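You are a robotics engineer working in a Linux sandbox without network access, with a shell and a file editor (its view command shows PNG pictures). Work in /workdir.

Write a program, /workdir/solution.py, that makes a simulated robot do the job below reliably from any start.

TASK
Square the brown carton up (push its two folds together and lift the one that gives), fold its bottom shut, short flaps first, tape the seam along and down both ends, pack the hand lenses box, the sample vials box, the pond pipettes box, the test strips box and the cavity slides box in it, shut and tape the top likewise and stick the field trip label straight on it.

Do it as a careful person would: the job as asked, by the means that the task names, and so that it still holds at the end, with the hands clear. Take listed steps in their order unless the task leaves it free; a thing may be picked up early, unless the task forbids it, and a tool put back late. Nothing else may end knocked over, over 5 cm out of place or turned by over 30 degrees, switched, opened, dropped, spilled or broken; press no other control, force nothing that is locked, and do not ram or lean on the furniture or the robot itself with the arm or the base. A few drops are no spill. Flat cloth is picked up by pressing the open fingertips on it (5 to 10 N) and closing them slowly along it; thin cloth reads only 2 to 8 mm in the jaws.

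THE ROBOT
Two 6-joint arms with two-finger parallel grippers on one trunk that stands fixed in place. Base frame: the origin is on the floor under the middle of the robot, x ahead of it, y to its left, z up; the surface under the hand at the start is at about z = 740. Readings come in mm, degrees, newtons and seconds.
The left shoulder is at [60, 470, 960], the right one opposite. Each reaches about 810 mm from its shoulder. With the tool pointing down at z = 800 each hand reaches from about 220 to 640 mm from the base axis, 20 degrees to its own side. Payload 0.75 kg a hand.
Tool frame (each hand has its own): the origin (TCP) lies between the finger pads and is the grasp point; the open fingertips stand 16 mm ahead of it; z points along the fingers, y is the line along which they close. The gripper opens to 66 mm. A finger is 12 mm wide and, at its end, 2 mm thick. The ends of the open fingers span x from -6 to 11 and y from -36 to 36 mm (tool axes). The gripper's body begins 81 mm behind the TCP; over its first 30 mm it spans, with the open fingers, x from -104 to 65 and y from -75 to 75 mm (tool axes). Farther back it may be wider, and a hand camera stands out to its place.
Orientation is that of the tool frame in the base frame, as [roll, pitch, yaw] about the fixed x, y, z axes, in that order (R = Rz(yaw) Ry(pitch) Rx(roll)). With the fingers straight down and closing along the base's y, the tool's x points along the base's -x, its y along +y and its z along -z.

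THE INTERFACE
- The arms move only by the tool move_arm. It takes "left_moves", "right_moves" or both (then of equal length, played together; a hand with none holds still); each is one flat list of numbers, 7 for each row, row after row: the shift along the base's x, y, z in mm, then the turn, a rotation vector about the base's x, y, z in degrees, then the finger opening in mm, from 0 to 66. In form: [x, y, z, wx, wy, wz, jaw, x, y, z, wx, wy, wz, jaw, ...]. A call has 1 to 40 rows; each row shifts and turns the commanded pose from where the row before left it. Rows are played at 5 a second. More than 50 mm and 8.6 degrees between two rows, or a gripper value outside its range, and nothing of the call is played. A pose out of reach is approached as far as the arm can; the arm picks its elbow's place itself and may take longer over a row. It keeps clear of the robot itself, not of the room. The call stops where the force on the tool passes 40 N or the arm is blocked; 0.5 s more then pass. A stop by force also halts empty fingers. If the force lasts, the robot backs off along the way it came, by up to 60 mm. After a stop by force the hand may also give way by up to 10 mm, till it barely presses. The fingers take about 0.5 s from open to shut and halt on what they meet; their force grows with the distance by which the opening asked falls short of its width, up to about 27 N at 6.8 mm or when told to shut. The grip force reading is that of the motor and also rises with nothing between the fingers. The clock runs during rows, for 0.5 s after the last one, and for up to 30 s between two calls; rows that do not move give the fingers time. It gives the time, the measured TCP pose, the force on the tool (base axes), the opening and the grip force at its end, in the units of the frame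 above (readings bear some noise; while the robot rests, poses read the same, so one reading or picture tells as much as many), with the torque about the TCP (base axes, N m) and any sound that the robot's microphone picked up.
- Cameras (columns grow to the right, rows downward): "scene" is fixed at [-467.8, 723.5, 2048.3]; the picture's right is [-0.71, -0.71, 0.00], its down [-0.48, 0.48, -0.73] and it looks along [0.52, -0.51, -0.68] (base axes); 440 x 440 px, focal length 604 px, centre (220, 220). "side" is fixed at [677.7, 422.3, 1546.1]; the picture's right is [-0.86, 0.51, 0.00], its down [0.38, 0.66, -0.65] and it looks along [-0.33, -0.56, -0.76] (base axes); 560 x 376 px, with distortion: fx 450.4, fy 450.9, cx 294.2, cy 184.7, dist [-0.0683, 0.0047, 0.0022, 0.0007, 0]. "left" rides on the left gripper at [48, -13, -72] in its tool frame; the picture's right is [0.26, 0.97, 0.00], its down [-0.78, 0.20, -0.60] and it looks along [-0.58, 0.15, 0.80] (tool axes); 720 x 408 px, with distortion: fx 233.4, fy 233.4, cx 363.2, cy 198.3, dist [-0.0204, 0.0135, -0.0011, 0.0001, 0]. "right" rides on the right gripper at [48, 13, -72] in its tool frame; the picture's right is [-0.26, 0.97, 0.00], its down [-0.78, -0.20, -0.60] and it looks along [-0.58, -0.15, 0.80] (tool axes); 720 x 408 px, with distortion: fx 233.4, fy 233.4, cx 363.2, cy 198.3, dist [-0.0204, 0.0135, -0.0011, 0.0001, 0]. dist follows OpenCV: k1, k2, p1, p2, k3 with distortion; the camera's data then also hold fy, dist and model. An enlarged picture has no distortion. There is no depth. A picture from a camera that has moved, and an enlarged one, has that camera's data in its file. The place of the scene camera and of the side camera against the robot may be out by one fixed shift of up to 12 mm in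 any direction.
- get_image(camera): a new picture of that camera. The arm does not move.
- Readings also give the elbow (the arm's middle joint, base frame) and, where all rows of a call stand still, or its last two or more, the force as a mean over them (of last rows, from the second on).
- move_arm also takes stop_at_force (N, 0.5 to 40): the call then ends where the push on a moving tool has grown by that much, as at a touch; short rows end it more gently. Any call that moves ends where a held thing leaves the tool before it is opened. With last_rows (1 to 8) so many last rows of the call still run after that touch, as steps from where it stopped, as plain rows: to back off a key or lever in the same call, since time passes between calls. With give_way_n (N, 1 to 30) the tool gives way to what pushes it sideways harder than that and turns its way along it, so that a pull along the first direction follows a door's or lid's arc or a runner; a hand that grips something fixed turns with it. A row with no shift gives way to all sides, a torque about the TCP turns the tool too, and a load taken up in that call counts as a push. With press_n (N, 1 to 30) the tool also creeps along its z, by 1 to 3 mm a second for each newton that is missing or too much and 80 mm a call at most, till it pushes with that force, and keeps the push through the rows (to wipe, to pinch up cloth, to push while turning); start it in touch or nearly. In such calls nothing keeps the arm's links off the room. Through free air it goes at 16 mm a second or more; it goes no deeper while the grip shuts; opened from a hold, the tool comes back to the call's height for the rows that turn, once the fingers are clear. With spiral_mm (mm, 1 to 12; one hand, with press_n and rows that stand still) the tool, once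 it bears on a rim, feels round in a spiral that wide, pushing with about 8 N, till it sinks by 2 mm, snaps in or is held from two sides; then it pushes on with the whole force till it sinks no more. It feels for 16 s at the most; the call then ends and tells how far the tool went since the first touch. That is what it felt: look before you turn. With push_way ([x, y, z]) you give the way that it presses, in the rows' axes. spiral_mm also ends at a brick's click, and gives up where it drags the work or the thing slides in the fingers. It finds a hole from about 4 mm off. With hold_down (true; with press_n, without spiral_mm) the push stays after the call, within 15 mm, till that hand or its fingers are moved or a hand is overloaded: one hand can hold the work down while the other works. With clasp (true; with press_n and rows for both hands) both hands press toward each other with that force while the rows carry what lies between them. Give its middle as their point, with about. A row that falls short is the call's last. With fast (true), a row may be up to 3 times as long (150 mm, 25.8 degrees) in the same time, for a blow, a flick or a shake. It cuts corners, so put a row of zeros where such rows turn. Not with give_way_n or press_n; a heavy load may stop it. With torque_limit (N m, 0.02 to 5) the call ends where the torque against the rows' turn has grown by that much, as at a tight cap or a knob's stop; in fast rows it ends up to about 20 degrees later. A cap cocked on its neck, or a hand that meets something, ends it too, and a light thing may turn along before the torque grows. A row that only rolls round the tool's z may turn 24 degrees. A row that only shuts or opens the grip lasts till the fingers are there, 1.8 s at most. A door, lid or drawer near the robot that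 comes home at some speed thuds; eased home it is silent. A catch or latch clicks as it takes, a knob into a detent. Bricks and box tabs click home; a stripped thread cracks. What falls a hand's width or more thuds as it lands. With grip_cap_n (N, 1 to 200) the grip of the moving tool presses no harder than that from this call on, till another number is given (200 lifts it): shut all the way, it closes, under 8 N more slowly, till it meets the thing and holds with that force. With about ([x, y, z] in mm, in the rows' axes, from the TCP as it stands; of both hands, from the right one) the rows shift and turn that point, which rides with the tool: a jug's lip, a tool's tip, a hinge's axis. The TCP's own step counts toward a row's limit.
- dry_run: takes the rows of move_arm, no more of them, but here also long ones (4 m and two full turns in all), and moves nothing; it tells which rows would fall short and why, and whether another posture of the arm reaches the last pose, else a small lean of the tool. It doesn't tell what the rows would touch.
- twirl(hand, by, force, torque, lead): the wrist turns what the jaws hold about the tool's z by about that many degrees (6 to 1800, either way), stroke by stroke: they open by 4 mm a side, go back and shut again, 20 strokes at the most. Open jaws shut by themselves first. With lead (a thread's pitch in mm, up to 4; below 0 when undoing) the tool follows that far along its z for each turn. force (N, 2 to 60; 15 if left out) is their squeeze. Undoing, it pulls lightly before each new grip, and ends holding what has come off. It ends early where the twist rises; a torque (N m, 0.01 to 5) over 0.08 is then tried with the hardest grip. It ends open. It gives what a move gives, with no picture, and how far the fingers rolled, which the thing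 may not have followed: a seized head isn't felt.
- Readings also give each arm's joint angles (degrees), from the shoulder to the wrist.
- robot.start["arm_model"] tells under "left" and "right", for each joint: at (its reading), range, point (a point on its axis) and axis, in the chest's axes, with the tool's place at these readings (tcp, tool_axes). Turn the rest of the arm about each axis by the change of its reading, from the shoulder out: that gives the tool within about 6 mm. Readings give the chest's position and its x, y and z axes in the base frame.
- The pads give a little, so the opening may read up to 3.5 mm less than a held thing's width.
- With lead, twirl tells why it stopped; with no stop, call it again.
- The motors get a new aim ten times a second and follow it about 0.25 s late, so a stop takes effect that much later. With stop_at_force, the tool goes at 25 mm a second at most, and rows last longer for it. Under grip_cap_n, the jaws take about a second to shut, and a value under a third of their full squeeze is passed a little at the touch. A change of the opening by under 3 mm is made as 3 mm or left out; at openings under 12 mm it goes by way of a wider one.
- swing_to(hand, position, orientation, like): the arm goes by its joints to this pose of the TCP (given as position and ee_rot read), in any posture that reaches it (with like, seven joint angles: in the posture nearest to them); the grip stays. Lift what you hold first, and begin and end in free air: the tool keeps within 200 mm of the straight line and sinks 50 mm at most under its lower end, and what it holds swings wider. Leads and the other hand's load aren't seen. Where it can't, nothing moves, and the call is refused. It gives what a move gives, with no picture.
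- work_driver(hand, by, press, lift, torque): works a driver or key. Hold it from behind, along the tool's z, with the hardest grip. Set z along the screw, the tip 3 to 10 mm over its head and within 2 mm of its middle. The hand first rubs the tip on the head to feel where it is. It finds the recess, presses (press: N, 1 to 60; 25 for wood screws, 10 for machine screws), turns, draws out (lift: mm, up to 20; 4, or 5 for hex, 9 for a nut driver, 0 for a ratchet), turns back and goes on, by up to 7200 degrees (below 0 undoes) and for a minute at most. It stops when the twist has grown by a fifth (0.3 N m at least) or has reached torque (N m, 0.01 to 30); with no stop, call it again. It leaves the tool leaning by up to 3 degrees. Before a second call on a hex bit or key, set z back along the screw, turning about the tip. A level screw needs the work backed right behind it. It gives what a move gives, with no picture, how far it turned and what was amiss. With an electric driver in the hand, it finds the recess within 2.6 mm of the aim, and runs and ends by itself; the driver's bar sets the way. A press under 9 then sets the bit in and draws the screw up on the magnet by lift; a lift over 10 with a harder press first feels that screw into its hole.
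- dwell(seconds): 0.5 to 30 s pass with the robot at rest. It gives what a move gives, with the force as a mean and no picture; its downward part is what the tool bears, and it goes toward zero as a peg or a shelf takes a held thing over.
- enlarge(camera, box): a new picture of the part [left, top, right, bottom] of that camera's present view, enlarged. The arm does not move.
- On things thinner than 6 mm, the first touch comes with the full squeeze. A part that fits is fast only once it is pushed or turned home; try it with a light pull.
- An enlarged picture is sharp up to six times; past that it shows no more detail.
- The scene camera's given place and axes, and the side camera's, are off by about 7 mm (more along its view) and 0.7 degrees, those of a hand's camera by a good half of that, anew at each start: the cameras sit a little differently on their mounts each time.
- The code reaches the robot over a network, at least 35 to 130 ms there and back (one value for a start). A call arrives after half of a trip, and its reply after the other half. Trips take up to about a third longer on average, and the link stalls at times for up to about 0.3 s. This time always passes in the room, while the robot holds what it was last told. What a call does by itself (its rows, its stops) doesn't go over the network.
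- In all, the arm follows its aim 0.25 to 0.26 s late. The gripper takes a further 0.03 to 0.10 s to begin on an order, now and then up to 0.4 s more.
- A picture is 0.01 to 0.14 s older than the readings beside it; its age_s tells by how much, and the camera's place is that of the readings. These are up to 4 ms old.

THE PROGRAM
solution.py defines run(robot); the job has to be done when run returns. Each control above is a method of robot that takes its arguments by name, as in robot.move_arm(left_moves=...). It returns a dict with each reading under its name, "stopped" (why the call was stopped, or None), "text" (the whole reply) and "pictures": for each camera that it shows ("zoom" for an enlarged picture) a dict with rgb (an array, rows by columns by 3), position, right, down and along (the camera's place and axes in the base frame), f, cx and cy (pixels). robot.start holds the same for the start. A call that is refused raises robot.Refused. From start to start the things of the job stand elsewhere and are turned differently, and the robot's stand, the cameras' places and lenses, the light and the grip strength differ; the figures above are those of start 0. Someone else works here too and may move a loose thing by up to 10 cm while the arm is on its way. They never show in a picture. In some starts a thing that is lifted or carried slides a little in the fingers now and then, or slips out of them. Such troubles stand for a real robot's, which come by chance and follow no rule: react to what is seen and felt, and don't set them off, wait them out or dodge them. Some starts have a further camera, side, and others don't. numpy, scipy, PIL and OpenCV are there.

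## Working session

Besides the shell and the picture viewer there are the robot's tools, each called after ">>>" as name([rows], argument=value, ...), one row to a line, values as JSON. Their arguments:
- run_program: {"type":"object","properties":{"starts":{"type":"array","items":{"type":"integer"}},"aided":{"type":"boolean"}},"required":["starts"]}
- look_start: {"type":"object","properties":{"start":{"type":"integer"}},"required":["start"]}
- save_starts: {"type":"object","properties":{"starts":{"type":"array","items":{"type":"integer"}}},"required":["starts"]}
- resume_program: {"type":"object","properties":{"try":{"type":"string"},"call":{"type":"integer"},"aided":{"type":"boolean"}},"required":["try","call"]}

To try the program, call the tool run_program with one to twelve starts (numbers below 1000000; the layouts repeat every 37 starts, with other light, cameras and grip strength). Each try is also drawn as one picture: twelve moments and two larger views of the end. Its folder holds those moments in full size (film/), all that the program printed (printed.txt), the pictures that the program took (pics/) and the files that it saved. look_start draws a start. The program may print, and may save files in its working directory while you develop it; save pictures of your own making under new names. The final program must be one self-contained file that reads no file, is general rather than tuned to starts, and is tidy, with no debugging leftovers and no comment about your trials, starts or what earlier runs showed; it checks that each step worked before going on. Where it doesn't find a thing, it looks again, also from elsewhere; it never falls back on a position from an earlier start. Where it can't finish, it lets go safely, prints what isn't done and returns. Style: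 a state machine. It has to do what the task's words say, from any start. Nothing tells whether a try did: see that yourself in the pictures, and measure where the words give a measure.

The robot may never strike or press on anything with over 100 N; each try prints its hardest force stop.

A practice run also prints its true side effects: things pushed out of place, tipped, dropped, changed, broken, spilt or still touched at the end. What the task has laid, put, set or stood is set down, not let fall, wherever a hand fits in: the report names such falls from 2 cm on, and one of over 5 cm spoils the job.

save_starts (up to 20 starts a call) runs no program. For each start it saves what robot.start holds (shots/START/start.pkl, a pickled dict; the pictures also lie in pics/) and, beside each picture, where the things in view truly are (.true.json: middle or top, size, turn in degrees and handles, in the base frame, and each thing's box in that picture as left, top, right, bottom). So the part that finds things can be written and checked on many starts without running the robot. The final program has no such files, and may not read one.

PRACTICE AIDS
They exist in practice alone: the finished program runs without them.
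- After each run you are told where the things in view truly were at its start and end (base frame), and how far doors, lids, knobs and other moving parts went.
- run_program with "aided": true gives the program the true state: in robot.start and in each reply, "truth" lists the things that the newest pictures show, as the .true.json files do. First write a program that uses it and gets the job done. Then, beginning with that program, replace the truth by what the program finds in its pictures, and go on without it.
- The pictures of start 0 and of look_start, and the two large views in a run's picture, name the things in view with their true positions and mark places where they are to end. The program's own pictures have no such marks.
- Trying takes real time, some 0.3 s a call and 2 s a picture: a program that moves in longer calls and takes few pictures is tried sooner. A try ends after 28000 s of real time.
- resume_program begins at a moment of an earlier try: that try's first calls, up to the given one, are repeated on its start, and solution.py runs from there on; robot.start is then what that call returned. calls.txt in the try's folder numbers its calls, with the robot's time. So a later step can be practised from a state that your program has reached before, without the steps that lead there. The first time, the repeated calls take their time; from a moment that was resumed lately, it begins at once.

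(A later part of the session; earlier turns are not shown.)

```bash
cd /workdir && cat src/head.py src/kin.py src/rig.py
```

```text
import itertools

import cv2
import numpy as np
from scipy.spatial.transform import Rotation

X, Y, Z = np.eye(3)
SIDE = {"left": -1.0, "right": 1.0}
SHOULDER = {"left": np.array([60.0, 470.0, 960.0]), "right": np.array([60.0, -470.0, 960.0])}
UPPER_ARM, FOREARM, HAND = np.array([59.55, 0.0, 300.0]), 300.0, 199.8
JOINT_LOW = np.array([-175.0, -104.0, 2.0, -175.0, -105.0, -175.0])
JOINT_HIGH = np.array([175.0, 70.0, 178.0, 175.0, 126.0, 175.0])


def vec(*values):
    return np.array(values, float)


def unit(v):
    return np.asarray(v, float) / np.linalg.norm(v)


def rot(axis, degrees):
    return from_rotvec(unit(axis) * degrees)


def rotvec(matrix):
    return np.degrees(Rotation.from_matrix(matrix).as_rotvec())


def from_rotvec(degrees):
    return cv2.Rodrigues(np.radians(np.asarray(degrees, float)))[0]


def pose(matrix=None, position=(0, 0, 0)):
    T = np.eye(4)
    if matrix is not None:
        T[:3, :3] = matrix
    T[:3, 3] = position
    return T


def apply(T, points):
    return np.asarray(points, float) @ T[:3, :3].T + T[:3, 3]


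def inverse(T):
    return pose(T[:3, :3].T, -T[:3, :3].T @ T[:3, 3])


def frame(z, x=None, y=None):
    """Axes with the given z and with x (or y) as near as can be to the given one."""
    z = unit(z)
    if x is None:
        x = np.cross(y, z)
    x = unit(x - z * np.dot(x, z))
    return np.column_stack([x, np.cross(z, x), z])


def heading(yaw, dip=0.0):
    a, d = np.radians(yaw), np.radians(dip)
    return vec(np.cos(a) * np.cos(d), np.sin(a) * np.cos(d), -np.sin(d))


def wrap(degrees, period=360.0):
    return (degrees + period / 2) % period - period / 2


def forward(hand, q):
    """Tool pose, elbow and wrist for six joint angles."""
    s = SIDE[hand]
    R = rot(Z, s * q[0]) @ rot(Y, q[1])
    elbow = SHOULDER[hand] + R @ UPPER_ARM
    R = R @ rot(Y, q[2])
    wrist = elbow + R[:, 2] * FOREARM
    R = R @ rot(Z, s * q[3]) @ rot(Y, q[4]) @ rot(Z, s * q[5])
    return pose(R, wrist + R[:, 2] * HAND), elbow, wrist


def postures(hand, T):
    """The joint angles, elbow up, that give this tool pose, whatever the joints' ranges."""
    s = SIDE[hand]
    w = T[:3, 3] - T[:3, 2] * HAND - SHOULDER[hand]
    upper, span = np.linalg.norm(UPPER_ARM), np.linalg.norm(w)
    c = (span ** 2 - upper ** 2 - FOREARM ** 2) / (2 * upper * FOREARM)
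    if abs(c) >= 1:
        return []
    bend = np.arccos(c)
    offset = np.arctan2(UPPER_ARM[0], UPPER_ARM[2])
    lean = np.arctan2(np.hypot(w[0], w[1]), w[2]) - np.arctan2(FOREARM * np.sin(bend), upper + FOREARM * c)
    q0, q1, q2 = np.degrees([np.arctan2(w[1], w[0]), lean - offset, bend + offset])
    M = (rot(Z, q0) @ rot(Y, q1 + q2)).T @ T[:3, :3]
    found = []
    for k in (1, -1):
        q4 = np.degrees(np.arctan2(k * np.hypot(M[0, 2], M[1, 2]), M[2, 2]))
        q3 = np.degrees(np.arctan2(k * M[1, 2], k * M[0, 2]))
        q5 = np.degrees(np.arctan2(k * M[2, 1], -k * M[2, 0]))
        found.append(vec(s * q0, q1, q2, s * q3, q4, s * q5))
    return found


def joint_margin(q):
    return min(np.min(q - JOINT_LOW), np.min(JOINT_HIGH - q), q[2] - 26.0, q[4] - 6.0)


def nearest_posture(hand, T, like):
    """The joint angles for T that go on from the angles `like`, or None if T is too far."""
    found = [like + wrap(q - like) for q in postures(hand, T)]
    return min(found, key=lambda q: np.abs(q - like).sum()) if found else None


def blend(A, B, t):
    turn = from_rotvec(rotvec(B[:3, :3] @ A[:3, :3].T) * t)
    return pose(turn @ A[:3, :3], A[:3, 3] * (1 - t) + B[:3, 3] * t)


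def gap(A, B):
    """Distance (mm) and angle (degrees) between two poses."""
    return np.linalg.norm(B[:3, 3] - A[:3, 3]), np.linalg.norm(rotvec(B[:3, :3] @ A[:3, :3].T))


def shifted(T, by):
    return pose(T[:3, :3], T[:3, 3] + by)


def aimed(yaw, dip=90.0, roll=0.0):
    """Tool axes that head `yaw` and dip below level; with no roll the hand camera is underneath."""
    return frame(heading(yaw, dip), x=-heading(yaw, dip - 90)) @ rot(Z, roll)


def placed(axes, point, at):
    """The pose with these axes that has its own `point` at the place `at`."""
    return pose(axes, np.asarray(at, float) - axes @ np.asarray(point, float))


def yaw_of(T):
    return np.degrees(np.arctan2(T[1, 0], T[0, 0]))


def bearing(hand, point):
    """The heading from a shoulder to a point."""
    x, y = point[:2] - SHOULDER[hand][:2]
    return np.degrees(np.arctan2(y, x))


def follow(hand, poses, q):
    """Joint angles through a list of poses, going on from q; None if one is too far."""
    track = []
    for T in poses:
        q = nearest_posture(hand, T, q)
        if q is None:
            return None
        track.append(q)
    return track


def best_posture(hand, poses):
    """The joint angles for the first of these poses, and the degrees that the joints keep to spare through all."""
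    fine = poses[:1] + [blend(A, B, t) for A, B in zip(poses, poses[1:]) for t in (0.5, 1.0)]
    found = postures(hand, poses[0])
    track = follow(hand, fine, found[0]) if found else None
    return (found[0], min(map(joint_margin, track))) if track else (None, -np.inf)


def sag(hand, q):
    """How far each joint hangs below its command under the arm's own weight (degrees)."""
    T, elbow, wrist = forward(hand, q)
    s, top = SIDE[hand], SHOULDER[hand]
    across, forearm = rot(Z, s * q[0])[:, 1], unit(wrist - elbow)
    masses = [(0.8, top + 0.7 * (elbow - top)), (0.73, elbow + 187 * forearm), (0.67, wrist + 82 * T[:3, 2])]

    def torque(axis, point, first):
        return sum(axis @ np.cross(at - point, -0.00981 * mass * Z) for mass, at in masses[first:])

    pitch = rot(forearm, s * q[3]) @ across
    return vec(0, 0.13 * torque(across, top, 0), 0.14 * torque(across, elbow, 1),
               0.7 * torque(s * forearm, wrist, 2), 0.2 * torque(pitch, wrist, 2), 0)


GIVE = vec(0.72, 0.21, 0.18, 0.7, 0.3, 1.0)


def loaded(hand, T, *pushes):
    """The pose to command so that the soft arm stands at T while it exerts these forces, each at its point."""
    found = postures(hand, T)
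    if not found:
        return T
    q = found[0]
    nudged = [forward(hand, q + d)[0] @ inverse(T) for d in np.eye(6) * 0.01]
    torques = sum(np.array([np.dot(apply(N, point) - point, force) for N in nudged]) for force, point in pushes)
    return forward(hand, q + GIVE * np.degrees(torques) / 10)[0]


HANDS = ("left", "right")
OPEN, SHUT = 66.0, 0.0
TIP = 16.0
TABLE = 740.0
LONGEST_ROW = 47.0, 8.2
FRICTION = vec(0.14, 0.75, 0.35, 0.22, 0.2, 0.17)


class Trouble(Exception):
    """A step has not worked."""


class Arm:
    """One arm: what its motors read, and where it truly is once its offsets are known."""

    def __init__(self, hand, reply):
        self.hand = hand
        self.offsets = np.zeros(6)
        self.mount = np.eye(4)
        self.jaw = OPEN
        self.update(reply)
        self.restart()

    def update(self, reply):
        turn = Rotation.from_euler("xyz", reply[self.hand + "_ee_rot"], degrees=True).as_matrix()
        self.read = pose(turn, reply[self.hand + "_position"])
        rough = np.delete(np.array(reply[self.hand + "_joint angles"], float), 2)
        fine = nearest_posture(self.hand, self.read, rough)
        self.read_joints = fine if fine is not None and np.abs(fine - rough).max() < 0.3 else rough
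        self.force = np.array(reply[self.hand + "_force"], float)
        self.width = reply[self.hand + "_grip_width"]
        self.squeeze = reply[self.hand + "_gripper_force"]

    def restart(self):
        """Takes the place where the arm stands as its command."""
        self.lead = np.zeros(6)
        self.aim = self.read_joints.copy()
        self.sent = self.aim - sag(self.hand, self.aim)
        self.told = forward(self.hand, self.sent)[0]

    def row_to(self, q):
        """The row that takes the command to these joint angles, rounded as the robot rounds it."""
        T = forward(self.hand, q)[0]
        shift, turn = (T - self.told)[:3, 3].round(1), rotvec(T[:3, :3] @ self.told[:3, :3].T).round(2)
        self.sent, self.told = q, pose(from_rotvec(turn) @ self.told[:3, :3], self.told[:3, 3] + shift)
        return [*shift.tolist(), *turn.tolist(), self.jaw]

    @property
    def joints(self):
        return self.read_joints + self.offsets

    @property
    def pose(self):
        return forward(self.hand, self.joints)[0]

    @property
    def goal_joints(self):
        return self.aim + self.offsets

    @property
    def goal(self):
        return forward(self.hand, self.goal_joints)[0]


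class Rig:
    """The robot, moved in true poses."""

    def __init__(self, robot):
        self.robot = robot
        self.arms = {hand: Arm(hand, robot.start) for hand in HANDS}
        self.left, self.right = self.arms["left"], self.arms["right"]
        self.sizes = {camera: np.shape(picture["rgb"])[1::-1] for camera, picture in robot.start["pictures"].items()}

    def call(self, name, **arguments):
        reply = getattr(self.robot, name)(**arguments)
        if "left_position" in reply:
            for arm in self.arms.values():
                arm.update(reply)
        return reply

    def play(self, tracks, **options):
        """Plays lists of joint angles, as the motors count them. Tells why it stopped, if it did."""
        arms, rows = [self.arms[hand] for hand in tracks], []
        last = np.array([arm.sent for arm in arms])
        for ends in map(np.array, zip(*tracks.values())):
            gaps = [gap(forward(hand, a)[0], forward(hand, b)[0]) for hand, a, b in zip(tracks, last, ends)]
            rows += list(np.linspace(last, ends, 2 + int(np.max(np.array(gaps) / LONGEST_ROW)))[1:])
            last = ends
        for first in range(0, len(rows), 40):
            moves = {hand + "_moves": [] for hand in tracks}
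            for row in rows[first:first + 40]:
                for arm, q in zip(arms, row):
                    moves[arm.hand + "_moves"] += arm.row_to(q)
            reply = self.call("move_arm", **moves, **options)
            why = reply["stopped"] or next((str(v) for key, v in reply.items() if "out of reach" in key), None)
            if why:
                for arm in arms:
                    arm.restart()
                return why
        return None

    def drive(self, tracks, hold=0, **options):
        """Plays lists of true joint angles, each joint commanded ahead by what its friction costs."""
        sent = {}
        for hand, track in tracks.items():
            arm, rows = self.arms[hand], []
            last = arm.goal_joints
            for q in track + [track[-1]] * hold:
                arm.lead = np.clip(arm.lead + 2 * (q - last), -FRICTION, FRICTION)
                arm.aim, last = q - arm.offsets, q
                rows.append(arm.aim - sag(hand, q) + arm.lead)
            sent[hand] = rows
        return self.play(sent, **options)

    def move(self, left=None, right=None, step=30.0, turn=6.0, jaw=None, hold=0, **options):
        """Straight moves through a pose or a list of poses for each hand, in steps of so many mm and degrees a row."""
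        paths = {hand: [p] if isinstance(p, np.ndarray) else list(p)
                 for hand, p in zip(HANDS, (left, right)) if p is not None}
        for hand, opening in (jaw or {}).items():
            self.arms[hand].jaw = float(opening)
            paths.setdefault(hand, [self.arms[hand].goal])
        tracks = {hand: [self.arms[hand].goal_joints] for hand in paths}
        at = {hand: self.arms[hand].goal for hand in paths}
        for leg in range(max(len(path) for path in paths.values())):
            to = {hand: path[min(leg, len(path) - 1)] for hand, path in paths.items()}
            gaps = np.array([gap(at[hand], to[hand]) for hand in paths]) / (step, turn)
            count = max(1, int(np.ceil(gaps.max() - 1e-6)))
            for hand, track in tracks.items():
                for k in range(1, count + 1):
                    q = nearest_posture(hand, blend(at[hand], to[hand], k / count), track[-1])
                    if q is None or np.any(q < JOINT_LOW - 3) or np.any(q > JOINT_HIGH + 3):
                        raise Trouble(f"the {hand} arm cannot reach {to[hand][:3, 3].round()}")
                    track.append(q)
            at = to
        return self.drive({hand: track[1:] for hand, track in tracks.items()}, hold, **options)

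    def sweep(self, hand, way, jaw=None):
        """Moves one arm by its joints through a list of true postures."""
        arm, track = self.arms[hand], []
        if jaw is not None:
            arm.jaw = float(jaw)
        for a, b in zip([arm.goal_joints] + way, way):
            poses = [forward(hand, q)[0] for q in np.linspace(a, b, 13)]
            gaps = np.array([gap(A, B) for A, B in zip(poses, poses[1:])]) / (38.0, 6.5)
            count = int(np.ceil(max(12 * gaps.max(), np.abs(b - a).max() / 9.0, 1)))
            track += list(np.linspace(a, b, count + 1)[1:])
        return self.drive({hand: track})

    def settle(self, *hands, tries=2, within=1.0):
        """Works off what the hands still lack of their goals."""
        for _ in range(tries):
            tracks = {}
            for hand in hands:
                arm = self.arms[hand]
                if gap(arm.pose, arm.goal)[0] > within:
                    lack = np.clip(arm.goal_joints - arm.joints, -1.5, 1.5)
                    arm.lead = arm.lead + lack
                    tracks[hand] = [arm.sent + lack]
            if not tracks:
                return
            self.play(tracks)

    def grip(self, hand, opening, rows=3, **options):
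        arm = self.arms[hand]
        arm.jaw = float(opening)
        self.play({hand: [arm.sent] * rows}, **options)
        return arm.width

    def look(self, hand, box=None):
        if box is None:
            picture = self.call("get_image", camera=hand)["pictures"][hand]
        else:
            box = np.clip(box, 0, self.sizes[hand] * 2)
            picture = self.call("enlarge", camera=hand, box=[int(v) for v in box])["pictures"]["zoom"]
        return View(picture, self.arms.get(hand))
```

```bash
cd /workdir && cat src/view.py src/room.py src/model.py src/moves.py
```

```text
class View:
    """A picture and the place of its camera."""

    def __init__(self, picture, arm=None):
        self.rgb = np.ascontiguousarray(picture["rgb"])
        self.height, self.width = self.rgb.shape[:2]
        self.f, self.centre = float(picture["f"]), vec(picture["cx"], picture["cy"])
        self.dist = np.array(picture.get("dist", np.zeros(5)), float)
        axes = np.column_stack([picture["right"], picture["down"], picture["along"]])
        self.place = pose(Rotation.from_matrix(axes).as_matrix(), picture["position"])
        self.hand = arm.hand if arm else None
        self.cast, self.paints, self.doubt = np.zeros(2), {}, 0.8 if arm else 1.5
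        if arm:
            self.read_joints, self.jaw = arm.read_joints.copy(), arm.width
            self.on_tool = inverse(arm.read) @ self.place
            self.correct(arm.offsets, arm.mount)

    def correct(self, offsets, mount):
        self.tool = forward(self.hand, self.read_joints + offsets)[0]
        self.place = self.tool @ self.on_tool @ mount

    @property
    def eye(self):
        return self.place[:3, 3]

    def project(self, points):
        """Pixels of these points; those behind the camera land far outside the picture."""
        c = (np.asarray(points, float) - self.eye) @ self.place[:3, :3]
        n = c[..., :2] / np.maximum(c[..., 2:], 1.0)
        u, v = n[..., 0], n[..., 1]
        r = np.minimum(u * u + v * v, 6.0)
        k1, k2, p1, p2 = self.dist[:4]
        g = 1 + k1 * r + k2 * r * r
        n = np.stack([u * g + 2 * p1 * u * v + p2 * (r + 2 * u * u), v * g + p1 * (r + 2 * v * v) + 2 * p2 * u * v], -1)
        return np.where(c[..., 2:] > 1.0, n * self.f + self.centre - PIXEL_MIDDLE, -1e4)

    def local_rays(self, pixels):
        n = (np.asarray(pixels, float).reshape(-1, 2) + PIXEL_MIDDLE - self.centre) / self.f
        n = cv2.undistortPoints(n[:, None], np.eye(3), self.dist)[:, 0]
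        rays = np.column_stack([n, np.ones(len(n))])
        return rays / np.linalg.norm(rays, axis=1, keepdims=True)

    def rays(self, pixels):
        return self.local_rays(pixels) @ self.place[:3, :3].T

    def at_height(self, pixels, z):
        rays = self.rays(pixels)
        return self.eye + rays * ((z - self.eye[2]) / rays[:, 2])[:, None]

    def sees(self, pixels, border=1):
        u, v = pixels[..., 0], pixels[..., 1]
        return (u >= border) & (v >= border) & (u <= self.width - 1 - border) & (v <= self.height - 1 - border)


PIXEL_MIDDLE = 0.5


def sample(image, pixels):
    """Bilinear values of an image at an array of pixels."""
    flat = np.asarray(pixels, np.float32).reshape(-1, 2)
    padded = np.zeros((-(-len(flat) // 1024) * 1024 or 1024, 2), np.float32)
    padded[:len(flat)] = flat
    grid = padded.reshape(-1, 1024, 2)
    values = cv2.remap(image, grid[..., 0], grid[..., 1], cv2.INTER_LINEAR, borderMode=cv2.BORDER_REPLICATE)
    return values.reshape(-1, *image.shape[2:])[:len(flat)].reshape(*np.shape(pixels)[:-1], *image.shape[2:])


def match_views(views):
    """Rays of the same spots in pairs of hand pictures: the two views' numbers and the two rays."""
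    sift = cv2.SIFT_create(1500, contrastThreshold=0.015)
    spots = []
    for view in views:
        own = [v.rgb.mean(2) for v in views if v.hand == view.hand]
        fingers = (np.percentile(own, 85, axis=0) < 125).astype(np.uint8)
        free = 255 * (1 - cv2.dilate(fingers, np.ones((15, 15), np.uint8)))
        points, looks = sift.detectAndCompute(cv2.cvtColor(view.rgb, cv2.COLOR_RGB2GRAY), free)
        if len(points) < 12:
            spots.append(None)
            continue
        spots.append((view.local_rays([p.pt for p in points]), np.sqrt(looks / looks.sum(1, keepdims=True))))
    pairs = []
    for i, j in itertools.combinations(range(len(views)), 2):
        if spots[i] is None or spots[j] is None:
            continue
        likeness = spots[i][1] @ spots[j][1].T
        rows, best = np.arange(len(likeness)), likeness.argmax(1)
        second, first = np.partition(likeness, -2, axis=1)[:, -2:].T
        keep = (1 - first < 0.64 * (1 - second)) & (likeness.argmax(0)[best] == rows)
        a, b = spots[i][0][keep], spots[j][0][best[keep]]
        across = np.cross(a @ views[i].place[:3, :3].T, b @ views[j].place[:3, :3].T)
        keep = np.abs(across @ unit(views[i].eye - views[j].eye)) < 0.2
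        a, b = a[keep], b[keep]
        if len(a) < 12:
            continue
        _, keep = cv2.findEssentialMat(a[:, :2] / a[:, 2:], b[:, :2] / b[:, 2:], np.eye(3), cv2.RANSAC, 0.999, 1 / 233)
        if keep is not None and keep.sum() >= 12:
            keep = np.flatnonzero(keep)[:120]
            pairs.append((np.full(len(keep), i), np.full(len(keep), j), a[keep], b[keep]))
    if not pairs:
        raise Trouble("the hand cameras show nothing to calibrate on")
    return [np.concatenate(part) for part in zip(*pairs)]


def calibrate(rig, views):
    """Finds each arm's joint offsets and camera mount, as those that make its pictures agree."""
    first, second, rays_a, rays_b = match_views(views)
    spread = np.tile([2, 0.6, 0.6, 3, 3, 3, 0.3, 0.3, 0.3, 3, 3, 3], 2)

    def adopt(p):
        for arm, values in zip(rig.arms.values(), p.reshape(2, 12)):
            arm.offsets, arm.mount = values[:6].copy(), pose(from_rotvec(values[6:9]), values[9:])
        for view in views:
            view.correct(rig.arms[view.hand].offsets, rig.arms[view.hand].mount)

    def misses(p):
        adopt(p)
        places = np.array([view.place for view in views])
        a = np.einsum("nij,nj->ni", places[first, :3, :3], rays_a)
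        b = np.einsum("nij,nj->ni", places[second, :3, :3], rays_b)
        base = places[first, :3, 3] - places[second, :3, 3]
        ca, cb = np.cross(base, a), np.cross(base, b)
        return views[0].f * (ca * b).sum(1) / np.sqrt((ca * ca).sum(1) + (cb * cb).sum(1))

    p = np.zeros(24)
    for scale in (20, 10, 10, 5, 3, 2, 1, 1, 0.6, 0.6, 0.5):
        r = misses(p)
        weight = (1 + (r / scale) ** 2) ** -0.75 / max(scale, 1.5)
        J = np.column_stack([(misses(p + d) - r) / 1e-3 * weight for d in np.eye(24) * 1e-3])
        p -= np.linalg.solve(J.T @ J + np.diag(spread ** -2.0), J.T @ (r * weight) + p / spread ** 2)
    return np.abs(misses(p))


def block(T, low, high):
    """An obstacle: the box between two corners in the frame T."""
    low, high = np.asarray(low, float), np.asarray(high, float)
    return inverse(T @ pose(None, (low + high) / 2)), (high - low) / 2


def skin(low, high, spacing=30.0):
    """Points on the faces of a box."""
    axes = [np.linspace(a, b, int(np.ceil((b - a) / spacing)) + 1) for a, b in zip(low, high)]
    points = np.array(list(itertools.product(*axes)))
    return points[(np.isclose(points, low) | np.isclose(points, high)).any(1)]


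def distances(points, blocks):
    """The distance from each point to the nearest obstacle; below zero inside one."""
    into, half = map(np.array, zip(*blocks))
    d = np.abs(into[:, :3, :3] @ points.T + into[:, :3, 3:]) - half[..., None]
    return (np.sqrt((np.maximum(d, 0) ** 2).sum(1)) + np.minimum(d.max(1), 0)).min(0)


def clearance(points, blocks):
    return distances(points, blocks).min()


HAND_PARTS = [((-35, -70, -105), (35, 70, -72)), ((35, -30, -85), (65, 30, -58)),
              ((-110, -25, -135), (-55, 25, -92)), ((-35, -35, -230), (35, 35, -105))]
HAND_SKIN = np.vstack([skin(*part, spacing=24.0) for part in HAND_PARTS])
FIXTURES = [block(np.eye(4), (-500, -1200, 0), (1200, 1200, TABLE)),
            block(np.eye(4), (-300, -700, 0), (183, 700, 842))]


def hand_skin(jaw):
    """Points on a hand, in its tool frame."""
    depth = np.array([0.0, 12.0, 25.0, 45.0, 70.0])
    fingers = [(x, side * y, TIP - d) for d in depth for side in (-1, 1)
               for x in (-0.38 * d, 10 + 0.3 * d) for y in (jaw / 2, jaw / 2 + 1 + min(0.44 * d, 27))]
    return np.vstack([fingers, HAND_SKIN])


def forearm(hand, q):
    _, elbow, wrist = forward(hand, q)
    return pose(frame(wrist - elbow, x=np.cross(Z, wrist - SHOULDER[hand])), elbow)


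FOREARM_PART = (-28, -28, -30), (28, 28, FOREARM)
FOREARM_SKIN = skin(*FOREARM_PART, spacing=60.0)


def arm_skin(hand, q, on_tool):
    return np.vstack([apply(forward(hand, q)[0], on_tool), apply(forearm(hand, q), FOREARM_SKIN)])


def arm_blocks(hand, q, jaw):
    T = forward(hand, q)[0]
    fingers = (-20, -jaw / 2 - 20, -72), (28, jaw / 2 + 20, TIP)
    return [block(T, *part) for part in HAND_PARTS + [fingers]] + [block(forearm(hand, q), *FOREARM_PART)]


def find_way(hand, start, end, on_tool, blocks):
    """Postures to pass through from one to another so that the arm keeps clear of the obstacles."""
    def spare(q):
        return clearance(arm_skin(hand, q, on_tool), blocks)

    def raised(q, by):
        return np.clip(q - vec(0, by, 0, 0, 0, 0), JOINT_LOW + 20, JOINT_HIGH)

    def worst(way):
        least = np.inf
        for a, b in zip(way, way[1:]):
            count = 2 + int(np.abs((b - a) * (1, 1, 0.8, 0.5, 0.5, 0.25)).max() / 4)
            least = min(least, *map(spare, np.linspace(a, b, count)[1:]))
        return least

    needed = min(20.0, spare(start) - 2, spare(end) - 2)
    ways = [[start, end]]
    for by in (10, 22, 36):
        ways += [[start, raised((start + end) / 2, by), end], [start, raised(start, by), raised(end, by), end]]
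    ways += [[start, raised(start, by), raised(PARKED[hand], by), raised(end, by), end] for by in (0, 15, 30)]
    scores = []
    for way in ways:
        scores.append(worst(way))
        if scores[-1] >= needed:
            return way[1:]
    if max(scores) < min(needed, 5.0):
        raise Trouble(f"the {hand} hand has no free way")
    return ways[int(np.argmax(scores))][1:]


PARKED = {"left": vec(15, -30, 115, 0, 80, 0), "right": vec(-5, -30, 115, 0, 80, 0)}


WALL, FLAP, CARD = 91.0, 70.0, 4.0
LONG, SHORT = 210.0, 140.0
BOXES = {"hand lenses": vec(86, 52, 32), "sample vials": vec(80, 54, 34), "pond pipettes": vec(104, 38, 28),
         "test strips": vec(78, 40, 26), "cavity slides": vec(82, 32, 22)}
PACKING = {"hand lenses": (-41, 0, 6), "sample vials": (30, 0, 6), "pond pipettes": (-1, -4, 39),
           "test strips": (-53, -16, 38), "cavity slides": (48, -16, 40)}
GUN_PARTS = [((-153, -30, -14), (-15, -6, 14)), ((-16, -50, -29), (93, 63, 29)), ((90, -63, -29), (154, -10, 29))]
GUN_SKIN = np.vstack([skin(*part) for part in GUN_PARTS])
GUN_GRIP, GUN_ROLLER, GUN_NOSE = vec(-78, -18, 0), vec(142, -51, 1), vec(154, 0, -29)
GUN_MASS_AT, GUN_WEIGHT, ROLLER_RADIUS = vec(15, -5, 0), 6.0, 12.0
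FINGERTIP = vec(5, 0, 16.5)
PINCH = vec(5, 0, 12)
MAT = TABLE + 1.0
SIDES = ("front", "right", "back", "left")


class Carton:
    """The carton: u runs along its front wall, v toward its top flaps, w toward its back wall."""

    ROLL = {"lying": 0.0, "bottom up": -90.0, "upright": 90.0}

    def __init__(self, stance, x, y, yaw, opening=90.0, bottom=(0, 0, 0, 0), top=(0, 0, 0, 0)):
        self.stance, self.x, self.y, self.yaw, self.opening = stance, x, y, yaw, opening
        self.flaps = {"bottom": np.array(bottom, float), "top": np.array(top, float)}

    def but(self, **changes):
        return Carton(**{**dict(stance=self.stance, x=self.x, y=self.y, yaw=self.yaw, opening=self.opening),
                         **self.flaps, **changes})

    @property
    def pose(self):
        """The frame in the middle of the four walls."""
        height = {"lying": CARD + SHORT / 2 * np.sin(np.radians(self.opening)),
                  "bottom up": WALL / 2 + FLAP + 2, "upright": WALL / 2 + 2}[self.stance]
        return pose(rot(Z, self.yaw) @ rot(X, self.ROLL[self.stance]), (self.x, self.y, MAT + height))

    @property
    def rim(self):
        """The level frame between the hinges of the upper long flaps: x along the seam, y away from the robot."""
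        return pose(rot(Z, self.yaw), self.pose[:3, 3] + Z * WALL / 2)

    @property
    def foot(self):
        """The level frame under the middle of the front wall of the lying carton."""
        return pose(rot(Z, self.yaw), vec(self.x, self.y, MAT)) @ pose(None, -X * self.slant[0] / 2)

    @property
    def slant(self):
        return rot(Y, -self.opening) @ X * SHORT

    def panels(self):
        """Each wall and flap by name, as a frame and two corners of a box in it."""
        corner, C, panels = -(X * LONG + self.slant) / 2, self.pose, {}
        for k, (side, edge) in enumerate(zip(SIDES, (X * LONG, self.slant, -X * LONG, -self.slant))):
            along, half = unit(edge), np.linalg.norm(edge) / 2
            W = C @ pose(np.column_stack([along, Y, np.cross(along, Y)]), corner + edge / 2)
            reach = WALL / 2 - CARD * (k % 2)
            panels[side] = W, (-half, -reach, -CARD), (half, reach, 0)
            for end, sign in (("bottom", -1), ("top", 1)):
                hinge = W @ pose(rot(X, sign * self.flaps[end][k]), (0, sign * reach, -CARD / 2))
                panels[side, end] = (hinge, (3 - half, min(0, sign * FLAP), -CARD / 2),
                                     (half - 3, max(0, sign * FLAP), CARD / 2))
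            corner = corner + edge
        return panels

    def corners(self):
        return np.vstack([apply(T, list(itertools.product(*zip(low, high)))) for T, low, high in self.panels().values()])

    def blocks(self):
        """The carton as obstacles: the walls with all between them, and each flap."""
        half = vec(LONG + abs(self.slant[0]), WALL, self.slant[2]) / 2 + (CARD, 0, CARD)
        flaps = [block(T, np.subtract(low, 2), np.add(high, 2)) for name, (T, low, high) in self.panels().items() if name not in SIDES]
        return [block(self.pose, -half, half)] + flaps


BOX_GRIP_N, FULL_GRIP_N = 12, 200


def site(stance, edge):
    """Where both arms can work on the carton, on a table whose near edge is at x = edge."""
    x = max(352.0 if stance == "upright" else 322.0, edge + 90)
    return dict(stance=stance, yaw=-90.0, x=x + 25 * (stance == "lying"),
                y={"lying": -195.0, "bottom up": -162 - 0.2 * (x - 322), "upright": -158.0}[stance])


def pushing(hand, T, force, point=FINGERTIP):
    """The command with which the hand stands at T and exerts this force at a point of its tool frame."""
    return loaded(hand, T, (np.asarray(force, float), apply(T, point)))


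def on_flat_carton(F, z=0.0, force=0.0):
    """The open right fingertips, upright on the middle of the flat carton whose foot frame is F."""
    return pushing("right", F @ placed(frame(-Z, x=-Y), FINGERTIP, (82, 0, 2 * CARD + 2 + z)), -force * Z)


def chisel(hand, F, u, z, force=(0, 0, 0)):
    """A fingertip set against a fold of the lying carton, whose foot frame is F."""
    axes, tip = (aimed(0, 55, -90), FINGERTIP) if hand == "left" else (aimed(180, 55, 90), FINGERTIP - Y * OPEN / 2)
    return pushing(hand, F @ placed(axes, tip, (u, -25, z)), F[:3, :3] @ force, tip)


def raised_fold(F, angle, push=0.0, bend=0.0, off=0.0):
    """The right fingertip in the fold that gives, at this angle of the end wall, pushing toward the other fold."""
    out, onward = rot(Y, -angle) @ X, rot(Y, -angle) @ Z
    u, _, z = vec(LONG / 2, 0, CARD) + out * (SHORT + off)
    toward = -unit(X * LONG + out * SHORT) if not bend else -out
    return chisel("right", F, u, z, toward * push + onward * bend)


def clasp(hand, C, grip, dip=0.0, force=0.0, off=0.0):
    """Both fingertips on an end wall of the carton, whose middle frame is C; grip is their place and roll."""
    v, w, roll = grip
    inward = -SIDE[hand] * X
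    axes = rot(Z, SIDE[hand] * dip) @ frame(inward, x=Y * roll)
    T = C @ placed(axes, FINGERTIP, vec(0, v, w) - inward * (LONG / 2 + CARD + off))
    return pushing(hand, T, C[:3, :3] @ inward * force)


def on_flap_top(B, angle, radius=50.0):
    """The right jaws round the free edge of the upper left short flap; B is the rim frame."""
    return B @ pose(rot(Y, angle), (-LONG / 2 - 2, 0, -CARD)) @ placed(frame(-Z, x=-Y), FINGERTIP, (0, 0, radius))


def on_left_flap(B, angle, off=0.0, force=0.0):
    """The left fingertips on the outer face of the upper left short flap."""
    flap = rot(Y, angle)
    at = vec(-LONG / 2 - 2, 0, -CARD) + flap @ vec(-2 - off, 0, 46)
    axes = aimed(0, np.interp(angle, [-50, 0, 90], [15, 25, 42]))
    return pushing("left", B @ placed(axes, FINGERTIP, at), B[:3, :3] @ flap @ X * force)


def wedge(B, u, z, force=(0, 0, 0), w=19.0, lean=5.0):
    """The open right fingers, upright between the short flaps, with the right tip at this place."""
    tip = FINGERTIP - Y * OPEN / 2
    return pushing("right", B @ placed(rot(X, -lean) @ frame(-Z, x=-Y), tip, (u, w, z)), B[:3, :3] @ force, tip)


def on_right_flap(B, angle, w, off=0.0, force=0.0):
    """The right tip of the wedge on the upper right short flap: on its free edge while that leans outward."""
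    flap = rot(Y, -angle)
    point = vec(2 + off, 0, FLAP if angle < 0 else FLAP - 16)
    u, _, z = vec(LONG / 2 + 2, 0, -CARD - 18 * (angle < 0)) + flap @ point
    return wedge(B, u, z, rot(Y, -max(angle, 0)) @ X * -force, w)


def on_near_flap(B, angle, off=0.0, force=0.0):
    """The edge of the left fingers on the outer face of the near long flap."""
    flap, edge = rot(X, -angle), FINGERTIP + 5 * X
    at = vec(0, -SHORT / 2 - 2, 0) + flap @ vec(-50, -2 - off, 58)
    return pushing("left", B @ placed(frame(heading(0, 45), x=Y), edge, at), B[:3, :3] @ flap @ Y * force, edge)


def on_long_flap(hand, B, angle, u=84.0, radius=52.0):
    """The jaws round the side edge of an upper long flap: the left hand's is the near one, the right hand's the far one."""
    hinge = B @ pose(rot(Z, 90 - 90 * SIDE[hand])) @ pose(rot(X, angle), (0, SHORT / 2 + 2, 0))
    return hinge @ placed(aimed(180, 15, 180), FINGERTIP, (u, 0, radius))


def holding_down(B, w, z=0.0, force=(0, 0, 0)):
    """The shut left fingers, lying flat on the shut flaps: across the seam, or beside it."""
    u, yaw, dip = (-2, 70, 22.5) if w > 0 else (-25, 28, 20)
    T = B @ placed(aimed(yaw, dip, 90), FINGERTIP, (u, w, CARD / 2 + 25 - dip + z))
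    return pushing("left", T, B[:3, :3] @ force, vec(5, 0, -25))


def gun_in_hand(swing, pitch=0.0):
    """The gun's pose in the tool frame: with a swing of -90 as it is picked up, with none along the fingers."""
    return pose(rot(Y, 90 + swing), PINCH) @ placed(frame(-Z, x=-X) @ rot(Z, pitch), GUN_GRIP + (0, 0, -12), (0, 0, 0))


def swing_of(hold):
    return np.degrees(np.arctan2(hold[0, 0], hold[2, 0]))


def gun_on_seam(B, u, z, rake):
    """The gun with its roller's middle at this place in the plane of the seam and its handle `rake` above level."""
    return B @ placed(frame(Y, x=rot(Y, -rake) @ -X), GUN_ROLLER, (u, 0, z))


def carrying_gun(G, hold, force=(0, 0, 0)):
    """The command that has the gun at G while its roller exerts this force; the gun gives a little in the jaws."""
    roller, middle, pivot = apply(G, [GUN_ROLLER, GUN_MASS_AT, GUN_GRIP])
    torque = G[:3, 2] @ (np.cross(roller - pivot, -np.asarray(force)) + np.cross(middle - pivot, -GUN_WEIGHT * Z)) / 1000
    pitch = np.sign(torque) * np.interp(abs(torque), [0, 0.55, 0.85, 2.0], [0, 2.0, 5.8, 6.5])
    T = G @ pose(None, GUN_GRIP) @ pose(rot(Z, -pitch)) @ pose(None, -GUN_GRIP) @ inverse(hold)
    return loaded("right", T, (GUN_WEIGHT * Z, middle), (np.asarray(force, float), roller))


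def lifting_gun(G, angle):
    """The upright right hand on the handle of the gun that lies at G, raised about its nose by this angle."""
    T = G @ inverse(gun_in_hand(-90))
    pinch = apply(inverse(G) @ T, PINCH)
    return placed(T[:3, :3], PINCH, apply(G @ pose(rot(Y, angle), GUN_NOSE), pinch - GUN_NOSE))


def in_flap(B, side, angle, force=0.0, lift=0.0):
    """A fingertip on the inner face of an upper flap that leans outward by this angle; the hand and its command."""
    hand, out, hinge, axes = {"left": ("left", -X, (-LONG / 2, 0, -CARD), aimed(10, 65)),
                              "right": ("right", X, (LONG / 2, 0, -CARD), aimed(170, 65)),
                              "near": ("left", -Y, (-25, -SHORT / 2, 0), aimed(35, 58)),
                              "far": ("right", Y, (-25, SHORT / 2, 0), aimed(200, 70))}[side]
    flap = rot(np.cross(Z, out), angle)
    return pushing(hand, B @ placed(axes, FINGERTIP, hinge + flap @ Z * 48 + Z * lift), B[:3, :3] @ flap @ out * force)


def box_grips(size, upright=False):
    """Ways to take a box, the plainest first: the tool in the box's frame before and after the jaws have squared it."""
    def tool(twist, tip, lean, turn):
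        axes = rot(Z, twist) @ rot(Y, lean) @ rot(X, tip) @ frame(-Z, x=X) @ rot(Z, turn)
        return placed(axes, FINGERTIP, (0, 0, size[2] / 2 - 14))

    ways = itertools.product((0, -12, 12, -24, 24), (0, -7, 7, -14, 14), (0, -15, 15, -30, 30, -42, 42), (0, 180))
    for twist, tip, lean, turn in sorted(ways, key=lambda w: abs(w[0]) / 6 + abs(w[1]) / 4 + abs(w[2]) / 15):
        if upright and (tip or lean) or size[1] / np.cos(np.radians(twist)) + abs(twist) / 5 > 59:
            continue
        yield tool(twist, tip, lean, turn), tool(0, 0, lean, turn)


def packed(B, name):
    """The place of a box in the carton whose rim frame is B."""
    u, w, floor = PACKING[name]
    return B @ pose(rot(Z, 90), (u, w, floor - WALL + BOXES[name][2] / 2))
```

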